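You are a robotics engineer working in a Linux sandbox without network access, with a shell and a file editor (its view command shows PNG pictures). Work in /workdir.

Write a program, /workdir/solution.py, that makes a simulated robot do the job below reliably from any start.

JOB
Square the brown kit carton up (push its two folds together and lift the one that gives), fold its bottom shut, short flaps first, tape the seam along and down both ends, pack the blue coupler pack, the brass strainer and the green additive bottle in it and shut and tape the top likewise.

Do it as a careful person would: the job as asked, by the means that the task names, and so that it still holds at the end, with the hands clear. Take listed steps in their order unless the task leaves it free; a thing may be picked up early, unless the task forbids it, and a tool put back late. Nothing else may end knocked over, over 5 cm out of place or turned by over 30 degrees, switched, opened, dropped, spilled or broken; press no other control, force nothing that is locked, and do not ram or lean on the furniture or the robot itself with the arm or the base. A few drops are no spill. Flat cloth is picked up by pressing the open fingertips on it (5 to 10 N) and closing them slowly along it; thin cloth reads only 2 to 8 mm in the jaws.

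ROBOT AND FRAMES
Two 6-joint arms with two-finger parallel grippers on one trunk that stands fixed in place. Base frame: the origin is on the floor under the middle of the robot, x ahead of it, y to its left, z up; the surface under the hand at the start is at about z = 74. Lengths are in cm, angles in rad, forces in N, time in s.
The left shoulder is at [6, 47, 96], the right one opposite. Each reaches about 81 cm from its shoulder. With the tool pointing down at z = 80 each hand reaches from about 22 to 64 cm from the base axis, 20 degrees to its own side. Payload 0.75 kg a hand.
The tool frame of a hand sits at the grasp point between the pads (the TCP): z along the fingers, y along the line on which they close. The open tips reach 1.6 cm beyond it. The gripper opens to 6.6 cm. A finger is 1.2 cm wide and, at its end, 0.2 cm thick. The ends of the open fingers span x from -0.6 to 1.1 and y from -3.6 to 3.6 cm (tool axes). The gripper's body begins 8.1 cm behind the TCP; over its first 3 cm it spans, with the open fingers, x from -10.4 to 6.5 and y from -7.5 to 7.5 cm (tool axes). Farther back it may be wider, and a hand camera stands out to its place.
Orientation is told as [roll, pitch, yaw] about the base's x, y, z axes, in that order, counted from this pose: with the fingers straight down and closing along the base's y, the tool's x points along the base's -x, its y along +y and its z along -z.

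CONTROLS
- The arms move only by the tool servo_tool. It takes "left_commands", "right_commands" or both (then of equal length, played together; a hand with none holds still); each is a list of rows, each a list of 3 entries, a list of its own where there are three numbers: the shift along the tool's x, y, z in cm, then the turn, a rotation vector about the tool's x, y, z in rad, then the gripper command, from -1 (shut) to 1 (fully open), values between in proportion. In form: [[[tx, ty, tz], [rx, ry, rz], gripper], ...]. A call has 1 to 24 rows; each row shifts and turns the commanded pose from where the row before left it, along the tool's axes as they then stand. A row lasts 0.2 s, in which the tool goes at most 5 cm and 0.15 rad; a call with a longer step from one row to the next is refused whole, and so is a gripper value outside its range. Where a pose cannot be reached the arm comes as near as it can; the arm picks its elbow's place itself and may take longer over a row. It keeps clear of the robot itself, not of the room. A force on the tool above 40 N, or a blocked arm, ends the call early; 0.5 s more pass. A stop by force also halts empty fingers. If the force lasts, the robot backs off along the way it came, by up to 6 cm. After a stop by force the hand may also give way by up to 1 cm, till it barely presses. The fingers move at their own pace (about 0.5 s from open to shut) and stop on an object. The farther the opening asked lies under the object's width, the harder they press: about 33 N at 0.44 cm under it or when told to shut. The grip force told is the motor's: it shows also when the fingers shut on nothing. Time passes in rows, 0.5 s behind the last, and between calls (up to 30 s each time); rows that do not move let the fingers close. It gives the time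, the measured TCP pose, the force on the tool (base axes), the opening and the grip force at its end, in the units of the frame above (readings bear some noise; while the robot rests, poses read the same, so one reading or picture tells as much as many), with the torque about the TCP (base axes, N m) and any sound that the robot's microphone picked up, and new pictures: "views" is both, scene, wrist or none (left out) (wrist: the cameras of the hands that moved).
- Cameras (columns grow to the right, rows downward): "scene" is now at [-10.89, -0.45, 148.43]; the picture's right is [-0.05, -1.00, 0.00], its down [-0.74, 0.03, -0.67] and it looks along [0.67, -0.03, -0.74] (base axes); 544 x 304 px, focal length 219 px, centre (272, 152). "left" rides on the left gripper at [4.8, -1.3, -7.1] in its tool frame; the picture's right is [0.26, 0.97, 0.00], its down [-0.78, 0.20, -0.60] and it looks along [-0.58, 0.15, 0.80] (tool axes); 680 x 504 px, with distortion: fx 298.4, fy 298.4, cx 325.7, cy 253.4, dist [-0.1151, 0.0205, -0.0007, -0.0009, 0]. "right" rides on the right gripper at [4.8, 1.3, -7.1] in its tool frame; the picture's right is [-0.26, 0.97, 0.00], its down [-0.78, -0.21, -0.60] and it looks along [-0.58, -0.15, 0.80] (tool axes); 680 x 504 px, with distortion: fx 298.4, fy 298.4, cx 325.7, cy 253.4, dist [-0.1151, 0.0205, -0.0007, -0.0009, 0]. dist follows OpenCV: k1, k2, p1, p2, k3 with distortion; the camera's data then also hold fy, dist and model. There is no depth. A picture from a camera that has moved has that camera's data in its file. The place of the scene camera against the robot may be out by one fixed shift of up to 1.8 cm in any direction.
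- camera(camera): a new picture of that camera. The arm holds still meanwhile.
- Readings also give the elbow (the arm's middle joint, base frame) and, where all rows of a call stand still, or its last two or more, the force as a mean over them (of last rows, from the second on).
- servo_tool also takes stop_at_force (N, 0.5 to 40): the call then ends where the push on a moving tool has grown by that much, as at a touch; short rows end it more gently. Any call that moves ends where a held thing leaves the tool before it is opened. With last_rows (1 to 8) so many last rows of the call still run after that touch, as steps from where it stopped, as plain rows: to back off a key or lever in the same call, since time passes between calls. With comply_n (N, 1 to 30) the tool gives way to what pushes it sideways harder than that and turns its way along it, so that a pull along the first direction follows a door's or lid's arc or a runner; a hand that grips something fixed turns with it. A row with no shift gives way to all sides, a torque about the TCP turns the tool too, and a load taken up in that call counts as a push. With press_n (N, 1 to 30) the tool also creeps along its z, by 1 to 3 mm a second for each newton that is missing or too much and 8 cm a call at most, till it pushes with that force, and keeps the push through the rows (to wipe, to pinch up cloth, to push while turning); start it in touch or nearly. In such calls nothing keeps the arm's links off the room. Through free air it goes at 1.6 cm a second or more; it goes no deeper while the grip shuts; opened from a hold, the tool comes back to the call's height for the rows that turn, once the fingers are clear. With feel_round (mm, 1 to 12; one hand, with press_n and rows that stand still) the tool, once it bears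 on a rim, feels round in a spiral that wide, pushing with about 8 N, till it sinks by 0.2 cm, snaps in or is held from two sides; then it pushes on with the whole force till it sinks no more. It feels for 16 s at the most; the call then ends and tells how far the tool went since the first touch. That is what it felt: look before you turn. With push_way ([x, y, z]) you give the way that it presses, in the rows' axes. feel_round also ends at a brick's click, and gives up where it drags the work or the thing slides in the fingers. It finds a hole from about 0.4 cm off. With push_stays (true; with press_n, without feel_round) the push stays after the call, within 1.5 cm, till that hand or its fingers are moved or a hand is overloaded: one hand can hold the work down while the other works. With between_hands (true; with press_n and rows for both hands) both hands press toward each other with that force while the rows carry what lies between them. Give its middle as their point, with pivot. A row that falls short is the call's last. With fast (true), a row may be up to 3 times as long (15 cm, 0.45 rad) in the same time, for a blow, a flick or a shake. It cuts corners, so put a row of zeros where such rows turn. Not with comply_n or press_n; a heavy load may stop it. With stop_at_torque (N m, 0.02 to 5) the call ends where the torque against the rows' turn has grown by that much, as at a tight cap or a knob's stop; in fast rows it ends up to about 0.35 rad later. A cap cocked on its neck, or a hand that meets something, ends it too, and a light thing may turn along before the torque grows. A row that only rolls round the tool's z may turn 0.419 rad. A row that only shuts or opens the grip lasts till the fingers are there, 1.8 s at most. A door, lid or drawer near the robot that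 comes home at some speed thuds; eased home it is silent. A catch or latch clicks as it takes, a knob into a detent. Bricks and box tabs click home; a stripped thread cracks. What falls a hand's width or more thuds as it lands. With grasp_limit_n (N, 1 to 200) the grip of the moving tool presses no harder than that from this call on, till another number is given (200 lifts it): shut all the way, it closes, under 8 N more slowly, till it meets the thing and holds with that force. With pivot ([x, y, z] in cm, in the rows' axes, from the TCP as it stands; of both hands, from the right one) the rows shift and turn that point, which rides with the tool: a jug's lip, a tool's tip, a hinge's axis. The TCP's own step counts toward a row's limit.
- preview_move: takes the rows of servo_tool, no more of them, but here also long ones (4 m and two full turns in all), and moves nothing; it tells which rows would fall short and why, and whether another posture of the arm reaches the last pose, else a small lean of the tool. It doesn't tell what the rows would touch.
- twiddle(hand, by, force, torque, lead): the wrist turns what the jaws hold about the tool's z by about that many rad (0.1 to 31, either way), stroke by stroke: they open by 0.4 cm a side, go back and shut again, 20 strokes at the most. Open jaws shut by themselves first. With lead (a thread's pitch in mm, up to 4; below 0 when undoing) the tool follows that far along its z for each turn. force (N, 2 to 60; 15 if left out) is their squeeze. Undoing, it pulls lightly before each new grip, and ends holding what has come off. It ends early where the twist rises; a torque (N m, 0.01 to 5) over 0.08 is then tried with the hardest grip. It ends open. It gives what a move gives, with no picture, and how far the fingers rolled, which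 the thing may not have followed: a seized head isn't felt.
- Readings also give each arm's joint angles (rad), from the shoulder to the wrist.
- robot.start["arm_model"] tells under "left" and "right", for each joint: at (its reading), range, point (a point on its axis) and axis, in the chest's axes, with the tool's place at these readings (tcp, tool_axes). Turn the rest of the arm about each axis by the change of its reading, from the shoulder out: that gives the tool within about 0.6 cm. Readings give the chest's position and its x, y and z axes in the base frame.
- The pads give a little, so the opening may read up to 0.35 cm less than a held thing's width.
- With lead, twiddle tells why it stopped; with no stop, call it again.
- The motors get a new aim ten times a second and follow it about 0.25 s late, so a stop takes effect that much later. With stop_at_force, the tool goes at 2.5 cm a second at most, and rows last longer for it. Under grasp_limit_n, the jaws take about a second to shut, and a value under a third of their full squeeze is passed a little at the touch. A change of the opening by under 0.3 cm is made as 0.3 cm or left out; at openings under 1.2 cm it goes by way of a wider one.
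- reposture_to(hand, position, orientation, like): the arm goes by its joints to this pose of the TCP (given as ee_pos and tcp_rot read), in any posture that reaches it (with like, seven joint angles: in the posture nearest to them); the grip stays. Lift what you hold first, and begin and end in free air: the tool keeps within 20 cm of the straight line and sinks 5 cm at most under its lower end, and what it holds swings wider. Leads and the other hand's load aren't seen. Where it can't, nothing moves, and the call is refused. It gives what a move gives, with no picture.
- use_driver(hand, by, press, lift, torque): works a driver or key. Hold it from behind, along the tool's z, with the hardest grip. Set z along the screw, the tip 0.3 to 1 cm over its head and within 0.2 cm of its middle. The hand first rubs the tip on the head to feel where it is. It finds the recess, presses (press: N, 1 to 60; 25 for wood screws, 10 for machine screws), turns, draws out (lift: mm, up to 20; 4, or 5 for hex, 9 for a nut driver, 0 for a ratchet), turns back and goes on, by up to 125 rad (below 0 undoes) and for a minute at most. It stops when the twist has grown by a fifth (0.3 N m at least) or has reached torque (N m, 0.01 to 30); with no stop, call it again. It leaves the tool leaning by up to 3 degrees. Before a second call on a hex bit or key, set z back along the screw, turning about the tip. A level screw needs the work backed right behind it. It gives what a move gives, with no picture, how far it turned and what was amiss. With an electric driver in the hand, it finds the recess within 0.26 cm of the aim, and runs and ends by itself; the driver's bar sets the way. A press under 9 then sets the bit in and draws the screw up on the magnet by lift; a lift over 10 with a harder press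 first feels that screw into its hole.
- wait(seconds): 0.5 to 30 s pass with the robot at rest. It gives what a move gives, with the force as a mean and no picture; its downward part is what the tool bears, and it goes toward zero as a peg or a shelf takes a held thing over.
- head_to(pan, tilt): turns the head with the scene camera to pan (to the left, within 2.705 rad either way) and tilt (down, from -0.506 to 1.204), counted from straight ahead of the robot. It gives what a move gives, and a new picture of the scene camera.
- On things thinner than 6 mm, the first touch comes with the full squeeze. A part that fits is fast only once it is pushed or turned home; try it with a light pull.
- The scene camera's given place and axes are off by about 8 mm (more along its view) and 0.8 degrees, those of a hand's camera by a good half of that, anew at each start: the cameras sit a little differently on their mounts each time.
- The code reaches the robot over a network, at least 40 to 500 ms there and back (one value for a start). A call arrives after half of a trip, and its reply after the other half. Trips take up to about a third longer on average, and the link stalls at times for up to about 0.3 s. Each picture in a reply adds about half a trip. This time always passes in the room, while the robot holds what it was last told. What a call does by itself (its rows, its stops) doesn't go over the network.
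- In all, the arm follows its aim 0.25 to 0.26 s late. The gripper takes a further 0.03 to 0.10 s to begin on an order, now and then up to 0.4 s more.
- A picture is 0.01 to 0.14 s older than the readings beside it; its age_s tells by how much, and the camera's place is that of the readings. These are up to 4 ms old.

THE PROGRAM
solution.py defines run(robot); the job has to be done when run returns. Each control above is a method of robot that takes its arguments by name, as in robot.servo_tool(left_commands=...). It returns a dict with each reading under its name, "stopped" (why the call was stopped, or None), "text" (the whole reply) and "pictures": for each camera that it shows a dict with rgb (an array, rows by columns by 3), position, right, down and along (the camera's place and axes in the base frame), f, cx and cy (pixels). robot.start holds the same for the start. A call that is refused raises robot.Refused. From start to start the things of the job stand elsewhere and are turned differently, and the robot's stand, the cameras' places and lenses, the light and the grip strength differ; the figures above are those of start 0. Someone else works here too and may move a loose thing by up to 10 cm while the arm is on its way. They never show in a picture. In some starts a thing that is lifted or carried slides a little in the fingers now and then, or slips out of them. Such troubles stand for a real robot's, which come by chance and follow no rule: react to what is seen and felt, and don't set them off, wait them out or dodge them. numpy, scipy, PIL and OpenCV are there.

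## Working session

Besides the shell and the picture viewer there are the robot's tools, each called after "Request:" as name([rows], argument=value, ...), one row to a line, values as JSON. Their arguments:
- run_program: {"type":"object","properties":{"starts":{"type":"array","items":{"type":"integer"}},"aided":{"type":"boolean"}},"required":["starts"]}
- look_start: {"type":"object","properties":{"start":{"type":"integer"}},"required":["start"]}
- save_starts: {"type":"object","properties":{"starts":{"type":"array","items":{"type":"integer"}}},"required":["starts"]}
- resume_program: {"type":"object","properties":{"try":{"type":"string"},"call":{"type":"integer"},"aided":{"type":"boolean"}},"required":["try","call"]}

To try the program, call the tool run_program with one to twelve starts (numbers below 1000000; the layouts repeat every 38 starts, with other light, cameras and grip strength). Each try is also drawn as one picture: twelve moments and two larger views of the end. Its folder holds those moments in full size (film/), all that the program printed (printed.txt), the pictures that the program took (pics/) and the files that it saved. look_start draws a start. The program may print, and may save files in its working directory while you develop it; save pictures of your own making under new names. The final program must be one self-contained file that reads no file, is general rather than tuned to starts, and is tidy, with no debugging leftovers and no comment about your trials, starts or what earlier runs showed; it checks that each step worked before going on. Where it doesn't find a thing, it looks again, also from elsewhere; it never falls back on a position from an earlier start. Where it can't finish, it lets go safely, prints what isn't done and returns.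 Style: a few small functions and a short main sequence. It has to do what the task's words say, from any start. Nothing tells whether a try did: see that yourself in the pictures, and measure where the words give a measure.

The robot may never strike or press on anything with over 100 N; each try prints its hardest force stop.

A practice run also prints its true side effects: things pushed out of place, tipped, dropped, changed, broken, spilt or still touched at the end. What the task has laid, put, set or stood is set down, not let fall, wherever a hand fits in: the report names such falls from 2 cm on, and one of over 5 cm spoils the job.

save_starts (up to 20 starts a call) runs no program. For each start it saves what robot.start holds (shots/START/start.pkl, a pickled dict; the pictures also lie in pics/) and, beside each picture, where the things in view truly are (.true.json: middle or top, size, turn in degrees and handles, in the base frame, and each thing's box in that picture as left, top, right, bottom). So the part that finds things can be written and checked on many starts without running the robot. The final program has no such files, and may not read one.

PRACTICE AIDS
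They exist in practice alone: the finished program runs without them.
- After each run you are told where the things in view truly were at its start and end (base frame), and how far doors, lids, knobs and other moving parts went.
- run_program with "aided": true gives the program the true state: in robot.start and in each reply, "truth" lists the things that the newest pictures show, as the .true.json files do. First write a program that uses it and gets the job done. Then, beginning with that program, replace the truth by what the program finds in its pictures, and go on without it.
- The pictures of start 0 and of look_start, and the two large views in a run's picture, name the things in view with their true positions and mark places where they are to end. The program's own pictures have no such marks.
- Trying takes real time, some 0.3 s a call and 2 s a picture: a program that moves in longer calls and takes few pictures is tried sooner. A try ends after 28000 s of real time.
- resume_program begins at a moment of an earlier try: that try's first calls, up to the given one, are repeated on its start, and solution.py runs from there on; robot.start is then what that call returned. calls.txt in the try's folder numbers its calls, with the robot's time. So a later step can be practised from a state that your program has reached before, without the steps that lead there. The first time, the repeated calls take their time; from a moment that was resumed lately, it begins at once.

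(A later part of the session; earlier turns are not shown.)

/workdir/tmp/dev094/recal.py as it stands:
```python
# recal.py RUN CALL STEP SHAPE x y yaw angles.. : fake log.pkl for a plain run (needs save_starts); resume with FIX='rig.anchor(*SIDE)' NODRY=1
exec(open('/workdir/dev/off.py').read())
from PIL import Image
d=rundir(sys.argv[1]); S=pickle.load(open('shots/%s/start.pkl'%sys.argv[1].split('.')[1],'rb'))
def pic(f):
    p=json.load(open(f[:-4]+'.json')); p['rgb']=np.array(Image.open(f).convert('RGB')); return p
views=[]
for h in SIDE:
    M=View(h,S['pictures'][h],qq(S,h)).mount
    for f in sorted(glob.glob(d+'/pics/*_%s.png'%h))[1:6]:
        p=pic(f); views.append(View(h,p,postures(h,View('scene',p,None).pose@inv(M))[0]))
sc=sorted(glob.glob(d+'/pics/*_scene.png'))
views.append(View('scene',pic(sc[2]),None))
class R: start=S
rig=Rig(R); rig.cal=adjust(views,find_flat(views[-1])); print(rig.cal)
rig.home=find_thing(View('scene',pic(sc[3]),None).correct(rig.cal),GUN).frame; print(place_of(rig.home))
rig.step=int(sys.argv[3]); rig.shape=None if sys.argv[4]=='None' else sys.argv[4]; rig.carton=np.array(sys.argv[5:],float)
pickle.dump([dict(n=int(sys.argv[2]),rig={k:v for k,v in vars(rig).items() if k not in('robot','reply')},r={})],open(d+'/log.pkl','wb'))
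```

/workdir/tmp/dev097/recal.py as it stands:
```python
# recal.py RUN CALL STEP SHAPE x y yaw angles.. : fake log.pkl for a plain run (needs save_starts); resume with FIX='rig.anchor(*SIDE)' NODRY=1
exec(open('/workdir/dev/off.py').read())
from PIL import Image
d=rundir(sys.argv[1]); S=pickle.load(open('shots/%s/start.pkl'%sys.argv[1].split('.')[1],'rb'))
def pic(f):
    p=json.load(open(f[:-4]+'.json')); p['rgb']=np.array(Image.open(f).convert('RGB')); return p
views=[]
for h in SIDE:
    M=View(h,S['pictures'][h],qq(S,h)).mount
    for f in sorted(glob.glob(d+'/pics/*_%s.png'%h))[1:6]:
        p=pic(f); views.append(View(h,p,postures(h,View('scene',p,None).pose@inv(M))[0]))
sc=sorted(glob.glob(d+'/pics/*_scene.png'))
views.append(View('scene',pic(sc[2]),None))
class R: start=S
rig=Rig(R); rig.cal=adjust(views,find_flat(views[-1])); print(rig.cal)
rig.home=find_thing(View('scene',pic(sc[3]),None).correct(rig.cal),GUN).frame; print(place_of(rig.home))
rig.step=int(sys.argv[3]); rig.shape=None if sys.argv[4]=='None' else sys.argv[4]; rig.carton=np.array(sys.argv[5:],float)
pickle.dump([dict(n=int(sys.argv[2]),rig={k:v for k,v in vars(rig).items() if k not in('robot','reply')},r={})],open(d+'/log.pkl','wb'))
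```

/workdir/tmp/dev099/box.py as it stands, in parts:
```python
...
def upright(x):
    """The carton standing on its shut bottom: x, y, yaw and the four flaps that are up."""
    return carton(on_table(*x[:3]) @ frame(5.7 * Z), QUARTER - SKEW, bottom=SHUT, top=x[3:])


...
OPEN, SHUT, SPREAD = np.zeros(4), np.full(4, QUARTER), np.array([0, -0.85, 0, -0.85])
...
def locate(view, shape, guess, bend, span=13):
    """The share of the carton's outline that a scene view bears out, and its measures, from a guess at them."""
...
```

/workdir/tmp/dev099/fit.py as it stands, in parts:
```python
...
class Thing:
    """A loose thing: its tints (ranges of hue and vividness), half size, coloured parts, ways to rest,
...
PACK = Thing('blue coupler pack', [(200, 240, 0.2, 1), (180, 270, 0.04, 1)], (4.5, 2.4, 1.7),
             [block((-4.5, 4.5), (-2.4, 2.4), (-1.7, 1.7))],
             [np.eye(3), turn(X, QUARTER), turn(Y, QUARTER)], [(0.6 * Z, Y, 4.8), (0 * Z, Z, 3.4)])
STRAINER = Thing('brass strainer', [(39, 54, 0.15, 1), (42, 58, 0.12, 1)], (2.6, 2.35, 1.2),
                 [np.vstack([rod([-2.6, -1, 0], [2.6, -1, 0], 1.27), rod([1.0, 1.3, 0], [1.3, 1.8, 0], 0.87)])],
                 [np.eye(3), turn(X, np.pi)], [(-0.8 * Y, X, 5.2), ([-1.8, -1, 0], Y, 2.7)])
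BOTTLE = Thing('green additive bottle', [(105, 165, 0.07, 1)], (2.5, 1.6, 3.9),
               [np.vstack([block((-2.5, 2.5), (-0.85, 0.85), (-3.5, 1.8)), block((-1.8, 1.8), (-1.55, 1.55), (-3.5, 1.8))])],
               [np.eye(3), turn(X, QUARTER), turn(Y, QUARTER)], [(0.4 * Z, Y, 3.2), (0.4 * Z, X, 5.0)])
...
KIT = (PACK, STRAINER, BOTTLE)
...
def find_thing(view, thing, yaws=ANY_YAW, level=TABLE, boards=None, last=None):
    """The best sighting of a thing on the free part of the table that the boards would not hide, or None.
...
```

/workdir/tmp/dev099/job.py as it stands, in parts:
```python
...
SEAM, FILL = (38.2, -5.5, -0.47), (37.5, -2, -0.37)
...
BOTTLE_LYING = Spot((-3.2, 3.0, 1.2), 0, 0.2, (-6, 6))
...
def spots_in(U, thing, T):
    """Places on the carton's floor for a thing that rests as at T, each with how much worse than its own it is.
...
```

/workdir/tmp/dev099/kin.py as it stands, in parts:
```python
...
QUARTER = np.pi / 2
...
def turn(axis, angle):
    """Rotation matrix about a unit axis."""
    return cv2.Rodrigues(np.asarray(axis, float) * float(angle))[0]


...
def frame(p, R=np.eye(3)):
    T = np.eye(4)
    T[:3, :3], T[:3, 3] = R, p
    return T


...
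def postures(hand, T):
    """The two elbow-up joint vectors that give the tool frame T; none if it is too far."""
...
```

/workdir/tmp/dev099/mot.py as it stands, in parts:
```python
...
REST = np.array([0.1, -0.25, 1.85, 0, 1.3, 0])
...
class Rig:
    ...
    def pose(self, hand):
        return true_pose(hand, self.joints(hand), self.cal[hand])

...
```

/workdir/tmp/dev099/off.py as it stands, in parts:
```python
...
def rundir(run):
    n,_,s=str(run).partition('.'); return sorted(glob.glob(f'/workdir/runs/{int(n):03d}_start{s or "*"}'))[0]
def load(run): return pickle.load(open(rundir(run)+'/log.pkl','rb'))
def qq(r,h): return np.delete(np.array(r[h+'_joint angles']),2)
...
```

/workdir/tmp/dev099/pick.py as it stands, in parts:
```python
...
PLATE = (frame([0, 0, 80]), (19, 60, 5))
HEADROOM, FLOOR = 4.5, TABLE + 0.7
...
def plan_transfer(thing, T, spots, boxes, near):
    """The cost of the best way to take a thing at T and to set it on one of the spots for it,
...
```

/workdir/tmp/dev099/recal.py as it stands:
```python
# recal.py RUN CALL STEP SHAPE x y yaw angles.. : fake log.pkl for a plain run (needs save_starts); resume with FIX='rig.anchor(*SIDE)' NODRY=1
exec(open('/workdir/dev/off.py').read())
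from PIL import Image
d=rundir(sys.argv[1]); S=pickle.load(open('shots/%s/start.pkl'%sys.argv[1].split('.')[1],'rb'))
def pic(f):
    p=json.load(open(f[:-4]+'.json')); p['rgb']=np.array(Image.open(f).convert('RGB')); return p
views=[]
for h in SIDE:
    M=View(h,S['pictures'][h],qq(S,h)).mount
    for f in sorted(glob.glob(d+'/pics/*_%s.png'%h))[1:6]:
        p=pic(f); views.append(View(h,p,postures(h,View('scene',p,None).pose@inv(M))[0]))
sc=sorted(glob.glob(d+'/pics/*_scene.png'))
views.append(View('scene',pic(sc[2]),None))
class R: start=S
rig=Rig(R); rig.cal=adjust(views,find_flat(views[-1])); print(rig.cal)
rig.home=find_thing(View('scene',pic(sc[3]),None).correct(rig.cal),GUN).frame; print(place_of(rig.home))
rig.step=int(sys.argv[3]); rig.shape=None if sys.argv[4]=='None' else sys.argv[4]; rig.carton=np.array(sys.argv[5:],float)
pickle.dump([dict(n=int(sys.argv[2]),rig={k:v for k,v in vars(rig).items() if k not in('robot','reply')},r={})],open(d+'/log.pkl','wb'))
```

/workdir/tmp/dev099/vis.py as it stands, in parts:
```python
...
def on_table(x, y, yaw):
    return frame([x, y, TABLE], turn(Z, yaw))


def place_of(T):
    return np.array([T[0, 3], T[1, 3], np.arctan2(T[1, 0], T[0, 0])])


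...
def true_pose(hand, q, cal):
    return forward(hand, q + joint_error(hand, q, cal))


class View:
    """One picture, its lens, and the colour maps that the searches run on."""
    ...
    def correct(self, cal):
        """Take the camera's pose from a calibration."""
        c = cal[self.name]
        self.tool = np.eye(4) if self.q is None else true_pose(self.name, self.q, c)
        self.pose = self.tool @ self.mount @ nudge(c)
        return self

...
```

View /workdir/tmp/a.png

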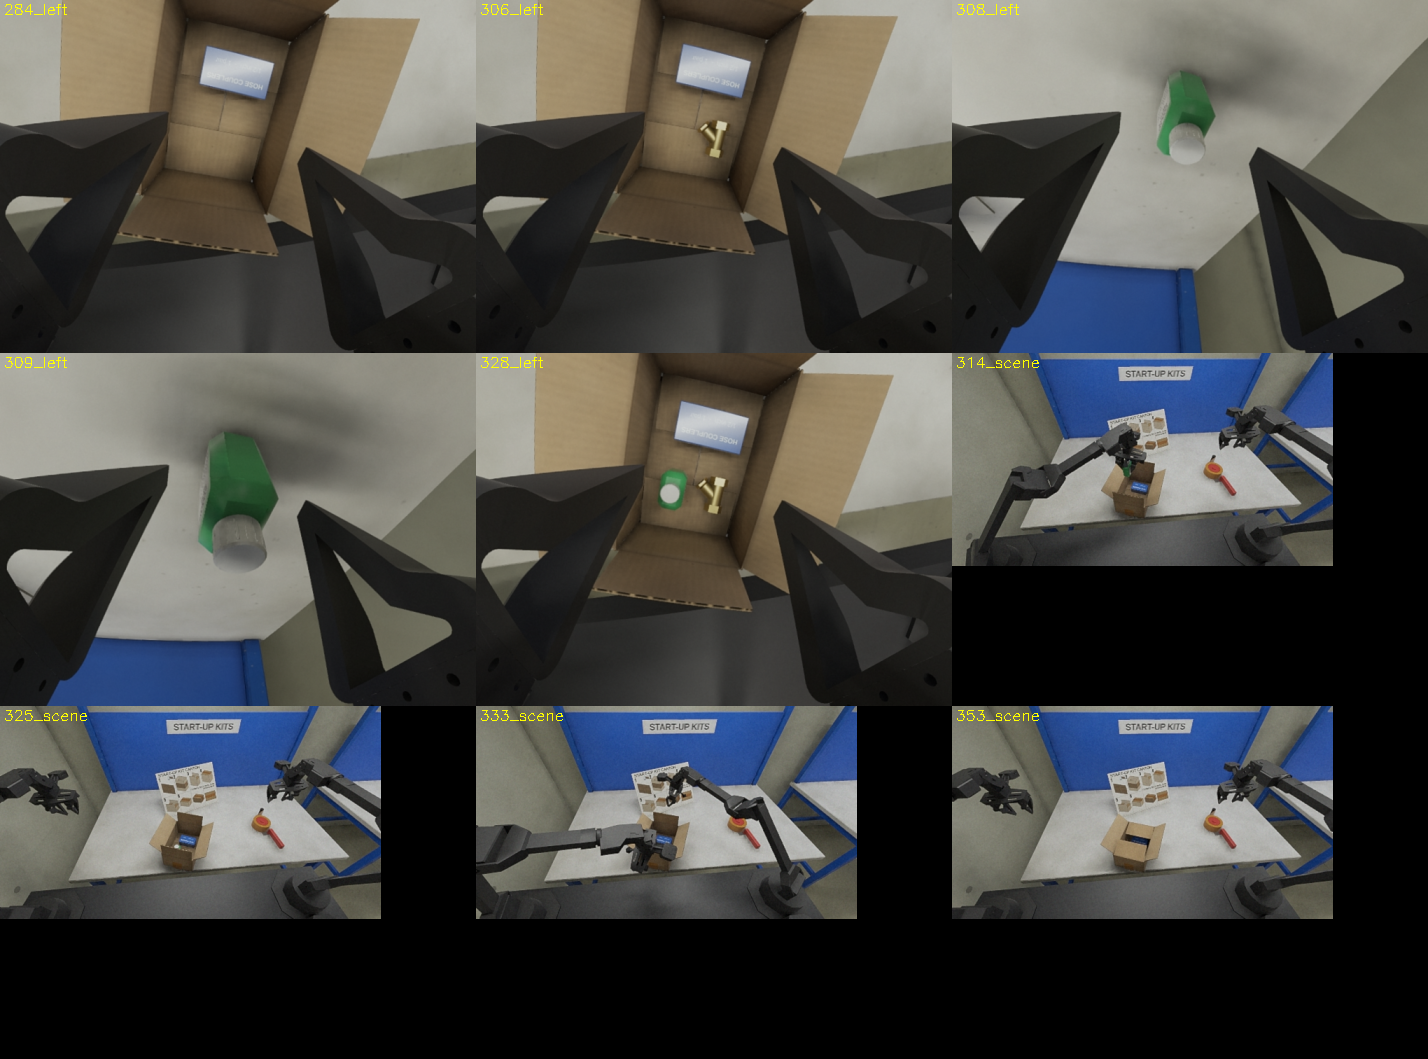

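```bash
cd /workdir && cat dev/fit.py | head -120; cat dev/off.py
```

```text
# ---------------------------------------------------------------- the loose things

COMPASS = np.array([np.cos(np.arange(24) * np.pi / 12), np.sin(np.arange(24) * np.pi / 12)])
ANY_YAW = np.arange(12) * np.pi / 6


def block(xs, ys, zs):
    return np.array(list(itertools.product(xs, ys, zs)), float)


def rod(a, b, radius, sides=6):
    """Corners of a prism from a to b."""
    R = tool(0, np.subtract(b, a), Z + 1e-3 * Y)[:3, :3]
    ring = np.array([radius * R @ turn(Z, 2 * np.pi * k / sides)[:, 0] for k in range(sides)])
    return np.vstack([ring + a, ring + b])


@dataclass(eq=False)
class Thing:
    """A loose thing: its tints (ranges of hue and vividness), half size, coloured parts, ways to rest,
    and grips (point, axis, width)."""
    name: str
    tints: list
    half: tuple
    parts: list
    rests: list = (np.eye(3),)
    grips: list = ()


Sighting = namedtuple('Sighting', 'misfit frame seen sure')
PACK = Thing('blue coupler pack', [(200, 240, 0.2, 1), (180, 270, 0.04, 1)], (4.5, 2.4, 1.7),
             [block((-4.5, 4.5), (-2.4, 2.4), (-1.7, 1.7))],
             [np.eye(3), turn(X, QUARTER), turn(Y, QUARTER)], [(0.6 * Z, Y, 4.8), (0 * Z, Z, 3.4)])
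STRAINER = Thing('brass strainer', [(39, 54, 0.15, 1), (42, 58, 0.12, 1)], (2.6, 2.35, 1.2),
                 [np.vstack([rod([-2.6, -1, 0], [2.6, -1, 0], 1.27), rod([1.0, 1.3, 0], [1.3, 1.8, 0], 0.87)])],
                 [np.eye(3), turn(X, np.pi)], [(-0.8 * Y, X, 5.2), ([-1.8, -1, 0], Y, 2.7)])
BOTTLE = Thing('green additive bottle', [(105, 165, 0.07, 1)], (2.5, 1.6, 3.9),
               [np.vstack([block((-2.5, 2.5), (-0.85, 0.85), (-3.5, 1.8)), block((-1.8, 1.8), (-1.55, 1.55), (-3.5, 1.8))])],
               [np.eye(3), turn(X, QUARTER), turn(Y, QUARTER)], [(0.4 * Z, Y, 3.2), (0.4 * Z, X, 5.0)])
GUN = Thing('tape gun', [(-14, 14, 0.25, 1)], (15.35, 6.25, 2.9),
            [rod([3.3, 0.85, 2.4], [3.3, 0.85, 2.45], 3.63, 24), block((-15.35, -2.7), (-2.67, -0.63), (-2.0, 1.2))])
OVERTURNED = Thing('tape gun', GUN.tints, GUN.half, GUN.parts[1:], [turn(X, np.pi)])
SHEET = Thing('flat carton', [(26, 42, 0.14, 0.4)], (18.5, 13.1, 0.45), [block((-11, 26), (-13.1, 13.1), (-0.45, 0.45))])
KIT = (PACK, STRAINER, BOTTLE)


def contours(view, low, high, dull, gaudy):
    mask = ((view.hue - low) % 360 < high - low) & (view.vivid > dull)
    mask = cv2.morphologyEx(mask.astype(np.uint8), cv2.MORPH_CLOSE, np.ones((3, 3)))
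    mask &= cv2.dilate(view.vivid, np.ones((5, 5))) < gaudy
    return cv2.findContours(mask, cv2.RETR_LIST, cv2.CHAIN_APPROX_NONE)[0]


def patches(view, thing):
    """For each patch of a thing's colour: how far it reaches each way, and where nothing cuts it off."""
    cover = cv2.erode(((view.bright < 0.33) & (view.vivid < 0.12)).astype(np.uint8), np.ones((3, 3)))
    cover = cv2.dilate(cover, np.ones((11, 11)), borderType=cv2.BORDER_CONSTANT, borderValue=1)
    found = []
    for line in (line for tint in thing.tints for line in contours(view, *tint)):
        if cv2.contourArea(line, True) < -12:
            far = line[(line[:, 0] @ COMPASS).argmax(0), 0]
            found.append([(far * COMPASS.T).sum(1) + 0.5, 1 - cover[far[:, 1], far[:, 0]]])
    return np.reshape(found, (-1, 2, 24))


def reaches(view, thing, T):
    return np.array([(view.pixels(carry(T, p)) @ COMPASS).max(0) for p in thing.parts])


def fit_thing(view, found, thing, T, spread):
    """Move a thing's frame till its parts fill the nearest patches."""
    def residual(x):
        return reaches(view, thing, T @ nudge(x)) + x[6] - seen
    x = prior = np.zeros(7)
    scale = view.focal[0] / np.linalg.norm(T[:3, 3] - view.pose[:3, 3])
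    seen, sure = found[np.abs(reaches(view, thing, T)[:, None] - found[:, 0]).sum(2).argmin(1)].transpose(1, 0, 2)
    for noise in (1.0, 0.3, 0.1):
        x = settle(lambda x: (residual(x) * sure).ravel(), x, prior, np.r_[spread, 1] + 1e-6, noise * scale, 2, 20 * noise)
    off = residual(x) / scale
    return Sighting(np.minimum(np.where(sure, np.abs(off), np.maximum(-off, 0.35)), 2).mean(), T @ nudge(x), seen, sure)


def resting(thing, R):
    """A thing's frame, turned by R, over the point that it rests on."""
    return frame(np.abs(R[2]) @ thing.half * Z, R)


def find_thing(view, thing, yaws=ANY_YAW, level=TABLE, boards=None, last=None):
    """The best sighting of a thing on the free part of the table that the boards would not hide, or None.
    In doubt the thing rests as it did last, and near that place."""
    found, sightings = patches(view, thing), []
    for (reach, _), R in itertools.product(found, thing.rests):
        rest = resting(thing, R)
        part = carry(rest, thing.parts[0])
        middle = view.on_level(COMPASS @ reach / 12, level + part[:, 2].mean())[0]
        size = reach.mean() / (view.pixels(part - part.mean(0) + middle) @ COMPASS).max(0).mean()
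        hidden = boards and first_hit(view.pose[:3, 3], middle[None], boards[0], boards[1] + 0.5)[0] < 1
        far = 80 if thing in (GUN, OVERTURNED) else np.clip(66 + middle[1] / 3, 66, 76)
        if 0.55 < size < 1.5 and 18 < middle[0] < far and abs(middle[1]) < 85 and not hidden:
            before = frame(middle) if last is None else last
            doubt = 0.05 * (R[2] @ before[2, :3] < 0.8) + 0.05 * (np.linalg.norm(middle - before[:3, 3]) > 13)
            for yaw in yaws:
                start = frame(middle, turn(Z, yaw)) @ frame(-part.mean(0)) @ rest
                s = fit_thing(view, found, thing, start, np.r_[9 - 9 * np.abs(R[2]), np.abs(R[2])])
                sightings.append(s._replace(misfit=s.misfit + doubt))
    return min((s for s in sightings if s.misfit < 0.4), key=lambda s: s.misfit, default=None)


def in_place(view, thing, T):
    """Whether a close view shows a thing's colour at T, and the thing nowhere else."""
    seen = find_thing(view, thing, last=T)
    if seen and seen.misfit < 0.25:
        return np.linalg.norm((seen.frame - T)[:2, 3]) < 2
    return (view.pixels(carry(T, thing.parts[0].mean(0))) @ COMPASS < patches(view, thing)[:, 0] + 10).all(1).any()
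# offline helpers
import os; os.environ["OPENBLAS_NUM_THREADS"]="1"
import pickle,json,sys,time,glob
for _f in open('/workdir/dev/BASE').read().split(): exec(open(f'/workdir/dev/{_f}.py').read())
np.set_printoptions(suppress=True,linewidth=200,precision=2)
def rundir(run):
    n,_,s=str(run).partition('.'); return sorted(glob.glob(f'/workdir/runs/{int(n):03d}_start{s or "*"}'))[0]
def load(run): return pickle.load(open(rundir(run)+'/log.pkl','rb'))
def qq(r,h): return np.delete(np.array(r[h+'_joint angles']),2)
def allviews(L,only=None):
    out=[]; last=None
    cal=[e['rig']['cal'] for e in L if e.get('rig')][-1]
    for i,e in enumerate(L):
        r=e['r']
        if 'left_joint angles' in r: last=r
        if only is not None and e.get('n',i) not in only: continue
        for n,p in r.get('pictures',{}).items():
            v=View(n,p,qq(last,n) if n in SIDE else None).correct(cal); v.i=i; v.n=e.get('n',i); v.truth={t['name'].replace('brown kit carton ',''):t for t in r.get('truth',[])}; v.reply=last; v.rig=e.get('rig'); out.append(v)
    return out
def dots(im,P,col,r=1):
    for p in P:
        if np.isfinite(p).all() and abs(p).max()<3000: cv2.circle(im,(int(round(p[0]*16)),int(round(p[1]*16))),r*16,col,-1,cv2.LINE_AA,4)
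def wire(im,v,frames,halves,col=(0,255,255)):
    for T,h in zip(frames,halves):
        for a,s,t in itertools.product(range(3),(-1,1),(-1,1)):
            p=np.roll([0,s,t],a)*h+np.linspace(-h[a],h[a],8)[:,None]*np.eye(3)[a]
            w=carry(T,p)
            if ((w-v.pose[:3,3])@v.pose[:3,2]>2).all(): cv2.polylines(im,[(v.pixels(w)*16).astype(np.int32)],False,col,1,cv2.LINE_AA,4)
def sheet(ims,cols,sc=1,out='/workdir/tmp/a.png'):
    H=max(i.shape[0] for i in ims);W=max(i.shape[1] for i in ims)
    ims=[np.pad(i,((0,H-i.shape[0]),(0,W-i.shape[1]),(0,0))) for i in ims]
    while len(ims)%cols: ims.append(ims[0]*0)
    cv2.imwrite(out,cv2.resize(np.vstack([np.hstack(ims[i:i+cols]) for i in range(0,len(ims),cols)]),None,fx=sc,fy=sc,interpolation=cv2.INTER_AREA))
def bgr(v): return v.rgb[:,:,::-1].copy()
grav=own_weight
def rows_of(L,n,h):
    """true tool frames and joints commanded in call n"""
    i=[k for k,e in enumerate(L) if e.get('n')==n][0]; e=L[i]; A=e['rig']['aim'][h]; q=e['rig']['goal'][h]; out=[]
    for r in e['kw'].get(h+'_commands',[])[::-1]:
        p=inverse(h,A,q); q=q if p is None else p; out.append((true_pose(h,q,e['rig']['cal'][h]),q)); A=A@inv(nudge(np.r_[r[0],r[1]]))
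    return out[::-1]
def at(L,n): return [e for e in L if e.get('n')==n][0]
def truth(e): return {t['name'].replace('brown kit carton ',''):t for t in e['r'].get('truth',[])}
def crop(v,p,w,size=420):
    u=v.pixels(p); im=cv2.resize(cv2.getRectSubPix(bgr(v),(w,w),tuple(u)),(size,size),interpolation=cv2.INTER_CUBIC); cv2.putText(im,'%s%s'%(v.n,v.name[0]),(3,18),0,.6,(0,255,255),2); return im
def gun_truth(g,G0):
    """true gun frame from its truth entry, starting from a guess"""
    from scipy.optimize import least_squares
    c=np.array(g['centre'],float); h=np.array(g['handles'][0])-c
    def res(w):
        R=turn(w,1)@G0[:3,:3]; lev=np.hypot(*R[:2,0])
        return np.r_[R@[-9.35,-1.65,0]-h,10*lev*wrap(np.arctan2(R[1,0],R[0,0])-np.radians(g['yaw'])),10*(np.arccos(np.clip(R[2,2],-1,1))-np.radians(g['tilt'])),.05*w]
    r=least_squares(res,np.zeros(3)+1e-3); return frame(c+[.5,0,0],turn(r.x,1)@G0[:3,:3])
```

Request:
save_starts(starts=[292,293,297,298,301,303])

```text
shots/292: start.pkl, pics/000_scene.true.json, pics/000_right.true.json, pics/000_left.true.json
shots/293: start.pkl, pics/000_scene.true.json, pics/000_right.true.json, pics/000_left.true.json
shots/297: start.pkl, pics/000_scene.true.json, pics/000_right.true.json, pics/000_left.true.json
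shots/298: start.pkl, pics/000_scene.true.json, pics/000_right.true.json, pics/000_left.true.json
shots/301: start.pkl, pics/000_scene.true.json, pics/000_right.true.json, pics/000_left.true.json
shots/303: start.pkl, pics/000_scene.true.json, pics/000_right.true.json, pics/000_left.true.json
```

```bash
cd /workdir && grep -n "SPREAD\|^OPEN\|^FORMS" dev/box.py; cat > tmp/p1.py <<'E'
exec(open('/workdir/dev/off.py').read())
car=np.r_[FILL,SPREAD]; U=on_table(*FILL)
walls=[(T @ frame(-2 * Y), half + [0.5, 3.1 if half[0] < 9 else 2, 0]) for k, (T, half) in enumerate(zip(*upright(car))) if k % 3 != 1]
near=true_pose('left',REST,np.zeros(13))
for px,py in ((5.2,-1.3),(4.2,-0.5),(3.8,0.5)):
  kit={PACK:U@frame([px,py,2.4],turn(Z,QUARTER)),STRAINER:U@frame([-3.9,-2.9,1.9])}
  boxes=walls+[PLATE]+[(T,o.half) for o,T in kit.items()]
  for x,yaw in ((35,0),(46,0),(57,0),(46,.7),(46,-.7),(57,-.7),(46,1.57)):
    T=on_table(x,36,yaw)@frame(3.9*Z); out=[]
    for sel in (None,0,1):
        def spots(T):
            S=spots_in(U,BOTTLE,T)
            return S if sel is None else [s for s in S if (abs((inv(U)@s[1])[0,0])>.7)==sel]
        c,p=plan_transfer(BOTTLE,T,spots,boxes,near)
        if p: P=inv(U)@p[1]@inv(p[0])@T; out.append('%.2f at %5.1f %4.1f yaw %4.0f w%.1f'%(c,P[0,3],P[1,3],np.degrees(place_of(P)[2]),p[2]))
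        else: out.append('none')
    print((px,py),x,yaw,' | '.join(out))
E
python tmp/p1.py
```

```text
21:OPEN, SHUT, SPREAD = np.zeros(4), np.full(4, QUARTER), np.array([0, -0.85, 0, -0.85])
23:FORMS = {tube: [[FLAT], [0.4], [0.9], [1.4]], upended: FOLDS, upright: FOLDS + [SPREAD, SPREAD + FOLDS[1]]}
(5.2, -1.3) 35 0 0.79 at  -1.2  3.0 yaw   90 w3.2 | 0.79 at  -1.2  3.0 yaw   90 w3.2 | 1.99 at  -1.2  3.0 yaw   -0 w5.0
(5.2, -1.3) 46 0 0.79 at  -1.2  3.0 yaw   90 w3.2 | 0.79 at  -1.2  3.0 yaw   90 w3.2 | 1.99 at  -1.2  3.0 yaw   -0 w5.0
(5.2, -1.3) 57 0 0.79 at  -1.2  3.0 yaw   90 w3.2 | 0.79 at  -1.2  3.0 yaw   90 w3.2 | 1.99 at  -1.2  3.0 yaw   -0 w5.0
(5.2, -1.3) 46 0.7 0.79 at  -1.2  3.0 yaw   90 w3.2 | 0.79 at  -1.2  3.0 yaw   90 w3.2 | 2.03 at  -1.2  3.0 yaw -180 w5.0
(5.2, -1.3) 46 -0.7 0.85 at  -1.2  3.0 yaw   90 w3.2 | 0.85 at  -1.2  3.0 yaw   90 w3.2 | 1.95 at  -1.2  3.0 yaw   -0 w5.0
(5.2, -1.3) 57 -0.7 0.84 at  -1.2  3.0 yaw   90 w3.2 | 0.84 at  -1.2  3.0 yaw   90 w3.2 | 1.96 at  -1.2  3.0 yaw   -0 w5.0
(5.2, -1.3) 46 1.57 0.83 at  -1.2  3.0 yaw   90 w3.2 | 0.83 at  -1.2  3.0 yaw   90 w3.2 | 1.95 at  -1.2  3.0 yaw  180 w5.0
(4.2, -0.5) 35 0 1.39 at  -1.8  3.7 yaw   90 w3.2 | 1.39 at  -1.8  3.7 yaw   90 w3.2 | 3.15 at  -1.8  3.0 yaw   -0 w3.2
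(4.2, -0.5) 46 0 1.39 at  -1.8  3.7 yaw   90 w3.2 | 1.39 at  -1.8  3.7 yaw   90 w3.2 | 3.14 at  -1.8  3.0 yaw   -0 w3.2
(4.2, -0.5) 57 0 1.39 at  -1.8  3.7 yaw   90 w3.2 | 1.39 at  -1.8  3.7 yaw   90 w3.2 | 3.14 at  -1.8  3.0 yaw   -0 w3.2
(4.2, -0.5) 46 0.7 1.39 at  -1.8  3.7 yaw   90 w3.2 | 1.39 at  -1.8  3.7 yaw   90 w3.2 | 3.21 at  -1.8  3.0 yaw   -0 w3.2
(4.2, -0.5) 46 -0.7 1.43 at  -1.2  3.7 yaw  -90 w3.2 | 1.43 at  -1.2  3.7 yaw  -90 w3.2 | 3.16 at  -1.8  3.0 yaw   -0 w3.2
(4.2, -0.5) 57 -0.7 1.43 at  -1.2  3.7 yaw  -90 w3.2 | 1.43 at  -1.2  3.7 yaw  -90 w3.2 | 3.16 at  -1.8  3.0 yaw   -0 w3.2
(4.2, -0.5) 46 1.57 1.42 at  -1.2  3.7 yaw   90 w3.2 | 1.42 at  -1.2  3.7 yaw   90 w3.2 | 3.16 at  -1.8  3.0 yaw  180 w5.0
(3.8, 0.5) 35 0 1.39 at  -1.8  3.7 yaw   90 w3.2 | 1.39 at  -1.8  3.7 yaw   90 w3.2 | 3.55 at  -1.8  3.0 yaw   -0 w3.2
(3.8, 0.5) 46 0 1.39 at  -1.8  3.7 yaw   90 w3.2 | 1.39 at  -1.8  3.7 yaw   90 w3.2 | 3.55 at  -1.8  3.0 yaw   -0 w3.2
(3.8, 0.5) 57 0 1.39 at  -1.8  3.7 yaw   90 w3.2 | 1.39 at  -1.8  3.7 yaw   90 w3.2 | 3.55 at  -1.8  3.0 yaw   -0 w3.2
(3.8, 0.5) 46 0.7 1.39 at  -1.8  3.7 yaw   90 w3.2 | 1.39 at  -1.8  3.7 yaw   90 w3.2 | 3.62 at  -1.8  3.0 yaw   -0 w3.2
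(3.8, 0.5) 46 -0.7 1.44 at  -1.8  3.7 yaw   90 w3.2 | 1.44 at  -1.8  3.7 yaw   90 w3.2 | 3.57 at  -1.8  3.0 yaw   -0 w3.2
(3.8, 0.5) 57 -0.7 1.44 at  -1.8  3.7 yaw   90 w3.2 | 1.44 at  -1.8  3.7 yaw   90 w3.2 | 3.57 at  -1.8  3.0 yaw   -0 w3.2
(3.8, 0.5) 46 1.57 1.43 at  -1.8  3.7 yaw   90 w3.2 | 1.43 at  -1.8  3.7 yaw   90 w3.2 | 3.65 at  -1.8  3.0 yaw  180 w3.2
```

```bash
cd /workdir && python dev/recal.py 99.298 271 7 upright 37.5 -2 -0.37 0 -0.85 0 -0.85 | tail -3; cat > tmp/p2.py <<'E'
exec(open('/workdir/dev/off.py').read())
from PIL import Image
d=rundir('99.298'); S=pickle.load(open('shots/298/start.pkl','rb')); R=pickle.load(open(d+'/log.pkl','rb'))[0]['rig']; cal=R['cal']
def pic(f):
    p=json.load(open(f[:-4]+'.json')); p['rgb']=np.array(Image.open(f).convert('RGB')); return p
def view(n,h):
    p=pic(d+'/pics/%03d_%s.png'%(n,h))
    if h=='scene': return View(h,p,None).correct(cal)
    M=View(h,S['pictures'][h],qq(S,h)).mount
    return View(h,p,postures(h,View('scene',p,None).pose@inv(M))[0]).correct(cal)
share,car=locate(view(303,'scene'),upright,np.r_[FILL,SPREAD],0.1,13); U=on_table(*car[:3]); print(share,car)
def show(n,h,t,**k):
    s=find_thing(view(n,h),t,**k)
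    if s is None: print(n,h,t.name,None); return
    P=inv(U)@s.frame; print(n,h,t.name,'%.2f'%s.misfit,s.frame[:3,3],'local',P[:3,3],'up',s.frame[2,:3],'yaw %.0f'%np.degrees(place_of(P)[2])); return s.frame
for n in (284,306,328):
    for t in KIT: show(n,'left',t,level=FLOOR)
for n in (262,282,304): show(n,'scene',BOTTLE)
for n in (308,309): show(n,'left',BOTTLE)
E
python tmp/p2.py
```

```text
{'scene': array([-0.1 ,  0.07,  0.23,  0.01, -0.  , -0.02]), 'left': array([-0.3 ,  0.47,  0.13,  0.  ,  0.  , -0.01, -0.02, -0.  ,  0.  ,  0.02, -0.  ,  0.06, -0.  ]), 'right': array([-0.39,  0.06,  0.05,  0.  ,  0.  , -0.  ,  0.03,  0.  , -0.01, -0.04, -0.03,  0.03,  0.  ])}
[ 48.06 -53.44   0.11]
0.9206349206349206 [37.64 -2.36 -0.36  0.   -0.83  0.02 -0.85]
284 left blue coupler pack 0.05 [41.76 -4.57 76.4 ] local [ 4.64 -0.64  2.4 ] up [-0.  0.  1.] yaw -90
284 left brass strainer 0.27 [24.85 16.53 75.9 ] local [-18.57  13.25   1.9 ] up [ 0. -0.  1.] yaw -22
284 left green additive bottle None
306 left blue coupler pack 0.06 [41.76 -4.56 76.4 ] local [ 4.63 -0.63  2.4 ] up [-0.  0.  1.] yaw -91
306 left brass strainer 0.13 [32.83 -3.23 75.9 ] local [-4.2  -2.49  1.9 ] up [0. 0. 1.] yaw 2
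306 left green additive bottle None
328 left blue coupler pack 0.05 [41.78 -4.56 76.4 ] local [ 4.66 -0.62  2.4 ] up [0. 0. 1.] yaw 90
328 left brass strainer 0.12 [32.86 -3.24 75.9 ] local [-4.17 -2.49  1.9 ] up [0. 0. 1.] yaw 1
328 left green additive bottle 0.06 [34.78  1.65 78.6 ] local [-4.07  2.76  4.6 ] up [-0. -0.  1.] yaw 3
262 scene green additive bottle 0.23 [56.66 36.04 76.5 ] local [ 4.45 42.61  2.5 ] up [-1.  0. -0.] yaw -50
282 scene green additive bottle 0.18 [56.82 35.69 77.9 ] local [ 4.73 42.34  3.9 ] up [ 0. -0.  1.] yaw -178
304 scene green additive bottle 0.23 [56.84 35.71 77.9 ] local [ 4.73 42.37  3.9 ] up [ 0. -0.  1.] yaw -177
308 left green additive bottle 0.12 [57.18 35.98 77.9 ] local [ 4.96 42.74  3.9 ] up [0. 0. 1.] yaw 8
309 left green additive bottle 0.09 [57.29 36.05 77.9 ] local [ 5.04 42.84  3.9 ] up [-0.  0.  1.] yaw -163
```

```bash
cd /workdir && cat >> tmp/p2.py <<'E'
print('--- chained')
last=None
for n,h in ((78,'scene'),(262,'scene'),(282,'scene'),(304,'scene'),(308,'left'),(309,'left')):
    last=show(n,h,BOTTLE,last=last)
    v=view(n,h)
    print('    by rest',[ (lambda s: None if s is None else round(s.misfit,2))(find_thing(v,Thing('b',BOTTLE.tints,BOTTLE.half,BOTTLE.parts,[R]))) for R in BOTTLE.rests], 'tcp', (v.pose@inv(v.mount))[:3,3] if h=='left' else '')
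E
python tmp/p2.py | sed -n '/chained/,$p'; sed -n 1,75p dev/vis.py
```

```text
--- chained
78 scene green additive bottle 0.21 [56.67 36.04 76.5 ] local [ 4.46 42.63  2.5 ] up [-1. -0.  0.] yaw 131
    by rest [np.float64(0.22), None, np.float64(0.21)] tcp 
262 scene green additive bottle 0.18 [56.66 36.04 76.5 ] local [ 4.45 42.61  2.5 ] up [-1.  0. -0.] yaw -50
    by rest [np.float64(0.23), None, np.float64(0.23)] tcp 
282 scene green additive bottle 0.21 [56.69 36.04 76.5 ] local [ 4.48 42.63  2.5 ] up [-1. -0.  0.] yaw 124
    by rest [np.float64(0.18), None, np.float64(0.26)] tcp 
304 scene green additive bottle 0.21 [56.68 36.06 76.5 ] local [ 4.46 42.64  2.5 ] up [-1. -0.  0.] yaw 121
    by rest [np.float64(0.23), None, np.float64(0.26)] tcp 
308 left green additive bottle 0.16 [56.84 36.25 76.5 ] local [ 4.54 42.87  2.5 ] up [-1.  0.  0.] yaw -100
    by rest [np.float64(0.12), None, np.float64(0.21)] tcp [55.41 34.63 85.99]
309 left green additive bottle 0.14 [57.  36.2 76.5] local [ 4.71 42.89  2.5 ] up [-1.  0.  0.] yaw -108
    by rest [np.float64(0.09), None, np.float64(0.19)] tcp [56.41 35.44 80.88]


# ---------------------------------------------------------------- pictures

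PLATE_TOP = np.array([[18.3, -55, 84.3], [18.3, 55, 84.3], [0, 55, 84.3], [0, -55, 84.3]])


def carry(T, points):
    return np.asarray(points, float) @ T[:3, :3].T + T[:3, 3]


def scatter(frames, points):
    """Each point carried by its own frame."""
    return np.einsum('nij,nj->ni', frames[:, :3, :3], points) + frames[:, :3, 3]


def nudge(x):
    """Frame from a shift and a rotation vector."""
    return frame(x[:3], turn(x[3:6], 1))


def on_table(x, y, yaw):
    return frame([x, y, TABLE], turn(Z, yaw))


def place_of(T):
    return np.array([T[0, 3], T[1, 3], np.arctan2(T[1, 0], T[0, 0])])


def joint_error(hand, q, cal):
    """True less read joint angles: fixed offsets, and a shoulder that bends under the arm."""
    return cal[6:12] + cal[12] * own_weight(hand, q) * np.eye(6)[1]


def true_pose(hand, q, cal):
    return forward(hand, q + joint_error(hand, q, cal))


class View:
    """One picture, its lens, and the colour maps that the searches run on."""

    def __init__(self, name, picture, q):
        self.name, self.q, self.rgb = name, q, picture['rgb']
        self.pose = frame(picture['position'], np.array([picture[k] for k in ('right', 'down', 'along')]).T)
        self.tool = np.eye(4) if q is None else forward(name, q)
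        self.mount = inv(self.tool) @ self.pose
        self.focal = np.array([picture['f'], picture.get('fy', picture['f'])])
        self.centre = np.array([picture['cx'], picture['cy']]) - 0.5
        self.dist = np.array(picture.get('dist', np.zeros(5)), float)
        smooth = cv2.GaussianBlur(self.rgb.astype(np.float32), (0, 0), 0.8)
        flat = smooth[::4, ::4].reshape(-1, 3)
        white = np.median(flat[flat.min(1) >= np.percentile(flat.min(1), 92)], axis=0)
        if np.ptp(white) > 0.25 * white.max():
            white = np.full(3, white.max())
        self.colour = smooth / white
        if q is None:
            cv2.fillPoly(self.colour, [self.pixels(PLATE_TOP).astype(np.int32)], (0, 0, 0))
        red, _, blue = self.colour.transpose(2, 0, 1)
        self.bright = self.colour.max(2)
        self.brown = (red - blue) / (red + blue + 0.15)
        self.hue = cv2.cvtColor(cv2.GaussianBlur(self.colour.astype(np.float32), (0, 0), 0.8), cv2.COLOR_RGB2HSV)[..., 0]
        self.vivid = np.ptp(self.colour, axis=2) / (self.bright + 0.2)

    def correct(self, cal):
        """Take the camera's pose from a calibration."""
        c = cal[self.name]
        self.tool = np.eye(4) if self.q is None else true_pose(self.name, self.q, c)
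        self.pose = self.tool @ self.mount @ nudge(c)
        return self

    def pixels(self, points):
        d = (np.asarray(points, float) - self.pose[:3, 3]) @ self.pose[:3, :3]
        xy = d[..., :2] / np.maximum(d[..., 2:], 0.1)
        r = np.minimum((xy ** 2).sum(-1, keepdims=True), 4.0)
        k1, k2, p1, p2, _ = self.dist
```

```bash
cd /workdir
P=runs/099_start301/pics; ls $P/*.png | sed -n 40,62p | xargs -n1 basename | tr '\n' ' '; python - <<'E'
import cv2,glob,numpy as np
P='/workdir/runs/099_start301/pics/'
fs=sorted(glob.glob(P+'*_scene.png')); fs=[f for f in fs if 166<=int(f[-13:-10])<=200][:4]
ims=[cv2.resize(cv2.imread(f)[40:240,200:460],None,fx=2.6,fy=2.6,interpolation=cv2.INTER_CUBIC) for f in fs]
for i,f in zip(ims,fs): cv2.putText(i,f[-13:-4],(3,14),0,.5,(0,255,255),1)
cv2.imwrite('/workdir/tmp/a.png',np.vstack([np.hstack(ims[:2]),np.hstack(ims[2:4])]))
E
```

```text
168_right.png 175_scene.png 187_scene.png 189_scene.png 190_left.png 190_right.png 190_scene.png 191_left.png 191_right.png 191_scene.png 192_left.png 192_right.png 192_scene.png 193_left.png 193_right.png 193_scene.png 195_scene.png 196_left.png 196_right.png 196_scene.png 197_left.png 197_right.png 197_scene.png 
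```

View /workdir/tmp/a.png

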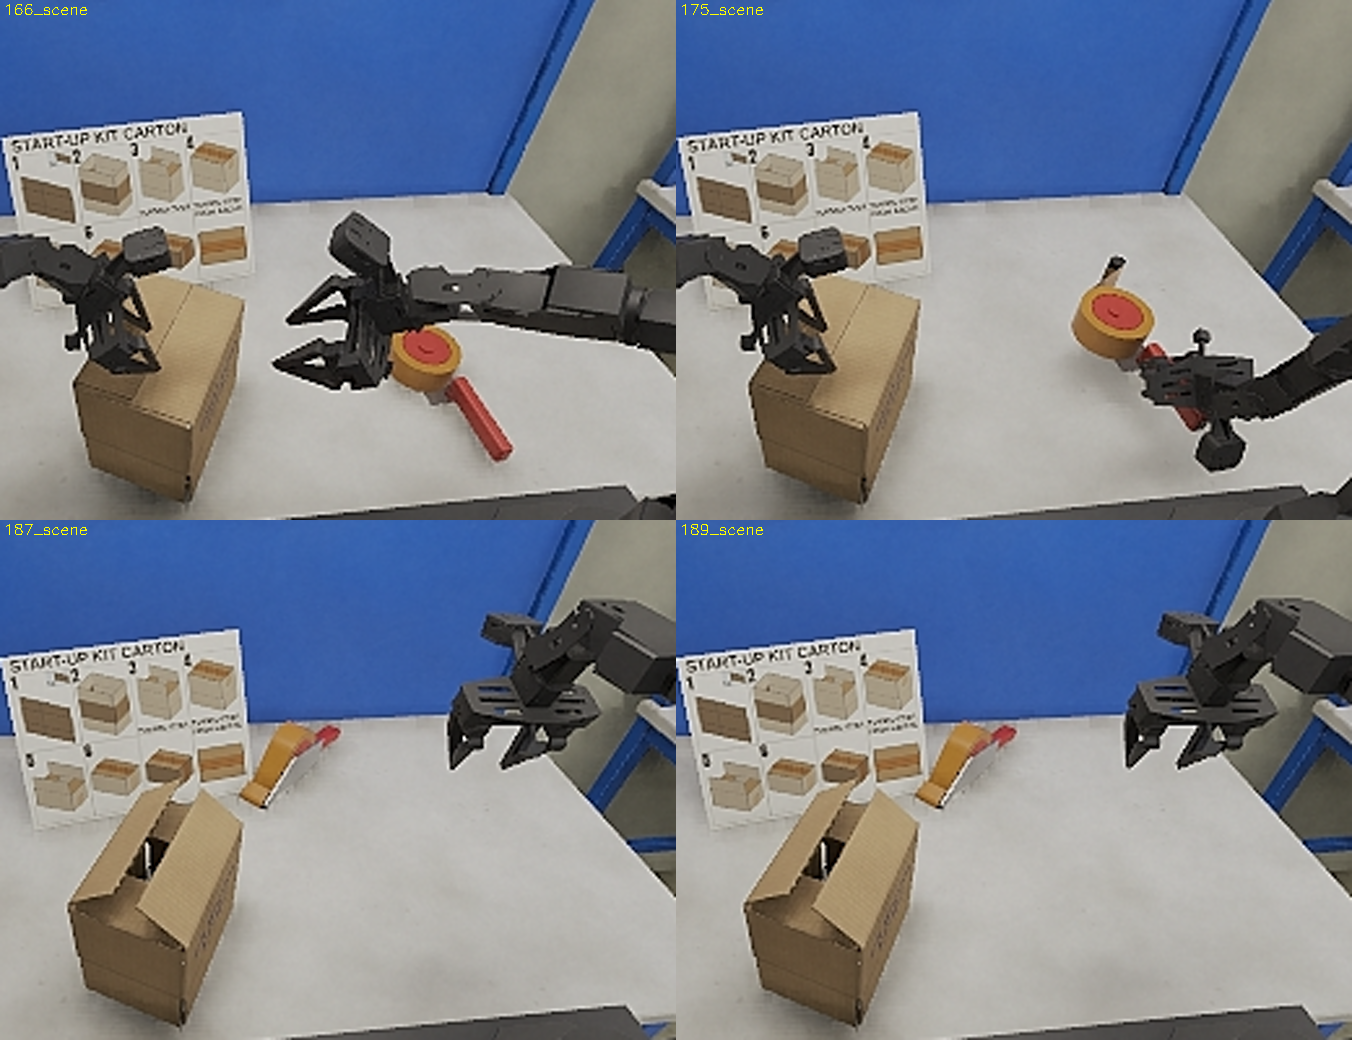

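```bash
cd /workdir && cat dev/dbg.py | head -70; ls -d runs/*/log.pkl | awk -F/ '{print substr($2,1,3)}' | uniq -c | tail -32 | tr '\n' ' '
```

```text
import pickle
np.set_printoptions(suppress=True,linewidth=200,precision=2)
class Spy:
    def __init__(s,robot):
        s.r=robot; s.start=robot.start; s.Refused=robot.Refused; s.log=[dict(name='start',r=robot.start)]; s.truth={}; s.rig=None; s.n=0
        s.note(robot.start)
    def note(s,r):
        for t in r.get('truth',[]): s.truth[t['name'].replace('brown kit carton ','')]=dict(t,n=s.n)
    def __getattr__(s,name):
        def f(**kw):
            r=getattr(s.r,name)(**kw); s.n+=1; s.note(r)
            import copy
            st=None if s.rig is None else copy.deepcopy({k:({t.name:T for t,T in v.items()} if k=='kit' else getattr(v,'__name__',v)) for k,v in vars(s.rig).items() if k not in('robot','reply')})
            s.log.append(dict(name=name,kw=kw,r=r,rig=st,n=s.n))
            if r.get('stopped') and 'held thing' not in r['stopped']: print('  STOP',s.n,r['stopped'][11:].split(';')[0])
            for k,v in r.items():
                if not any(w in k for w in ['ee_pos','tcp_rot','force','torque','grip_width','joint','elbow','chest','head','truth','pictures','text','stopped','heard','taken','stops so far']) and k!='t': print('  MSG',s.n,k,v)
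            return r
        return f
    def box(s,dx=(.5,0,0)):
        t=max((s.truth[k] for k in('left wall','back wall') if k in s.truth),key=lambda t:t['n']+.5*('back' in t['name']))
        back='back' in t['name']; a=np.radians(180-t['now'] if back else t['now']); z=-unit(t['axis']); d=np.subtract(t['pivot'],t['centre']); d=unit(d-z*(d@z))
        sl=7.5*np.array([np.cos(a),-np.sin(a),0]); piv=sl+(11 if back else -11)*X; dl=unit(piv-carton(np.eye(4),a)[0][3 if back else 0][:3,3])
        R=np.column_stack([d,np.cross(z,d),z])@np.column_stack([dl,np.cross(Z,dl),Z]).T
        return frame(t['pivot']-R@piv+dx,R)
    def mark(s): s.rig.reply=s.wait(seconds=.5)
    def save(s): pickle.dump(s.log,open('log.pkl','wb'))
    def state(s,tag=''):
        o=[]
        for k,t in s.truth.items():
            if t['n']!=s.n: continue
            if 'now' in t and (abs(t['now'])<1 or k=='back wall'): continue
            if 'now' in t: o.append(''.join(w[:2] if i==0 else w[0] for i,w in enumerate(k.split()[:2]))+'=%d'%t['now'])
            elif k=='brown kit carton' or (k=='red tape gun' and t['tilt']+abs(t['yaw']-5)>0): o.append('%s%s y%d t%d'%(k[-3:],t['centre'],t['yaw'],t['tilt']))
        r=s.rig.reply
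        print(s.n,tag,' '.join(sorted(o)),*['|%s %s e%s F%s w%.2f'%(h[0],s.rig.pose(h)[:3,3].round(1),(s.rig.pose(h)-s.rig.target(h))[:3,3].round(1),np.round(r[h+'_wrist_force']),r[h+'_grip_width']) for h in SIDE])
def run(robot):
    spy=Spy(robot); rig=Rig(spy); spy.rig=rig
    if RESUME:
        import base64; spy.n,st=pickle.loads(base64.b64decode(RESUME)); vars(rig).update(st); spy.note(robot.start); rig.kit={t:rig.kit[t.name] for t in KIT if t.name in rig.kit}
        exec(FIX)
        if isinstance(getattr(rig,'shape',0),str): rig.shape=globals()[rig.shape]
    try: main(rig,spy)
    except SystemExit: pass
    except Exception:
        import traceback; print('FAILED at',spy.n,*[l.strip()[-70:] for l in traceback.format_exc().splitlines()[3:] if 'File' in l or l[0]!=' '],sep='\n  ')
    finally: spy.save()
      1 049       1 050       1 051       4 052       2 053       1 054       1 055       1 056       1 057       1 058       1 059       1 060       1 063       1 066       1 068       1 069       1 071       1 075       1 076       1 078       1 080       1 082       3 088       1 089       1 091       1 092       1 093       4 094       1 096       1 097       1 098       1 099 
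```

```bash
cd /workdir && python - <<'E'
import glob
for d in sorted(glob.glob('runs/0[789][0-9]_start*')):
    n=int(d[5:8])
    if n not in (78,85,87,89,94,99): continue
    P=open(d+'/printed.txt').read()
    if 'stopped on its way' not in P: continue
    C=[l.split() for l in open(d+'/calls.txt')]
    for i,c in enumerate(C):
        if c[3]=='reposture_to' and i>12 and C[i-1][3]!='reposture_to' and [x[3] for x in C[i:i+4]]==['reposture_to']*4:
            print(d[5:],c[0],c[1],' '.join(('%.1f'%(float(b[1])-float(a[1])) if b[3]=='servo_tool' else b[3][:3].upper()) for a,b in zip(C[i-13:i-1],C[i-12:i])))
E
```

```text
078_start203 334 717.0 6.1 3.8 2.4 1.1 1.0 1.2 1.7 1.7 2.1 1.1 CAM 5.5
078_start214 221 443.4 1.2 2.1 CAM 5.9 5.5 0.9 CAM 2.9 4.2 5.4 CAM 4.8
085_start241 228 552.1 1.7 2.5 CAM 6.5 5.9 1.2 CAM 3.3 4.5 5.5 CAM 5.1
085_start242 218 473.0 1.4 2.3 CAM 6.1 5.7 1.1 CAM 3.2 4.0 5.0 CAM 5.2
085_start243 366 808.1 1.3 1.6 2.3 2.3 1.7 1.5 2.0 4.7 1.1 1.5 5.5 3.3
087_start262 323 778.6 2.1 2.2 5.2 CAM 4.0 2.2 2.6 4.7 1.1 2.2 CAM 4.7
089_start277 149 326.7 1.1 2.2 CAM 6.2 3.4 2.6 1.2 1.3 1.2 1.8 1.9 2.6
094_start280 329 684.1 0.9 1.8 CAM 5.9 4.0 2.1 1.6 1.6 2.2 1.1 CAM 3.1
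094_start281 230 455.0 1.2 2.1 CAM 5.9 5.4 1.0 CAM 2.8 3.9 4.8 CAM 4.6
094_start286 20 52.5 3.8 2.8 CAM 13.1 CAM CAM 3.1 1.6 1.2 1.8 2.1 2.2
094_start286 210 377.6 1.0 1.4 2.2 2.3 1.6 1.4 1.8 4.0 1.0 1.4 5.4 2.3
094_start286 318 600.8 3.0 4.0 CAM CAM 5.4 2.4 8.6 4.8 1.1 1.8 2.2 2.8
094_start287 226 458.7 1.3 2.1 CAM 6.0 5.5 0.8 CAM 2.9 3.9 4.9 CAM 4.8
094_start287 263 549.5 1.7 3.2 3.9 CAM CAM 5.8 2.3 8.8 5.0 2.2 1.9 3.4
094_start287 335 691.3 1.1 1.2 1.1 1.4 1.1 1.9 1.1 1.3 0.9 1.5 1.1 0.9
094_start287 355 726.9 1.9 CAM 3.1 CAM CAM 5.7 2.2 6.3 2.1 1.4 1.1 0.9
094_start287 375 762.7 2.0 CAM 3.3 CAM CAM 5.6 2.3 6.3 2.1 1.5 1.0 0.9
094_start287 395 798.8 1.9 CAM 3.3 CAM CAM 5.7 2.3 6.2 2.2 1.5 1.1 1.1
099_start301 151 279.2 0.9 1.8 CAM 5.8 3.2 2.4 1.5 1.6 2.0 1.0 CAM 4.4
```

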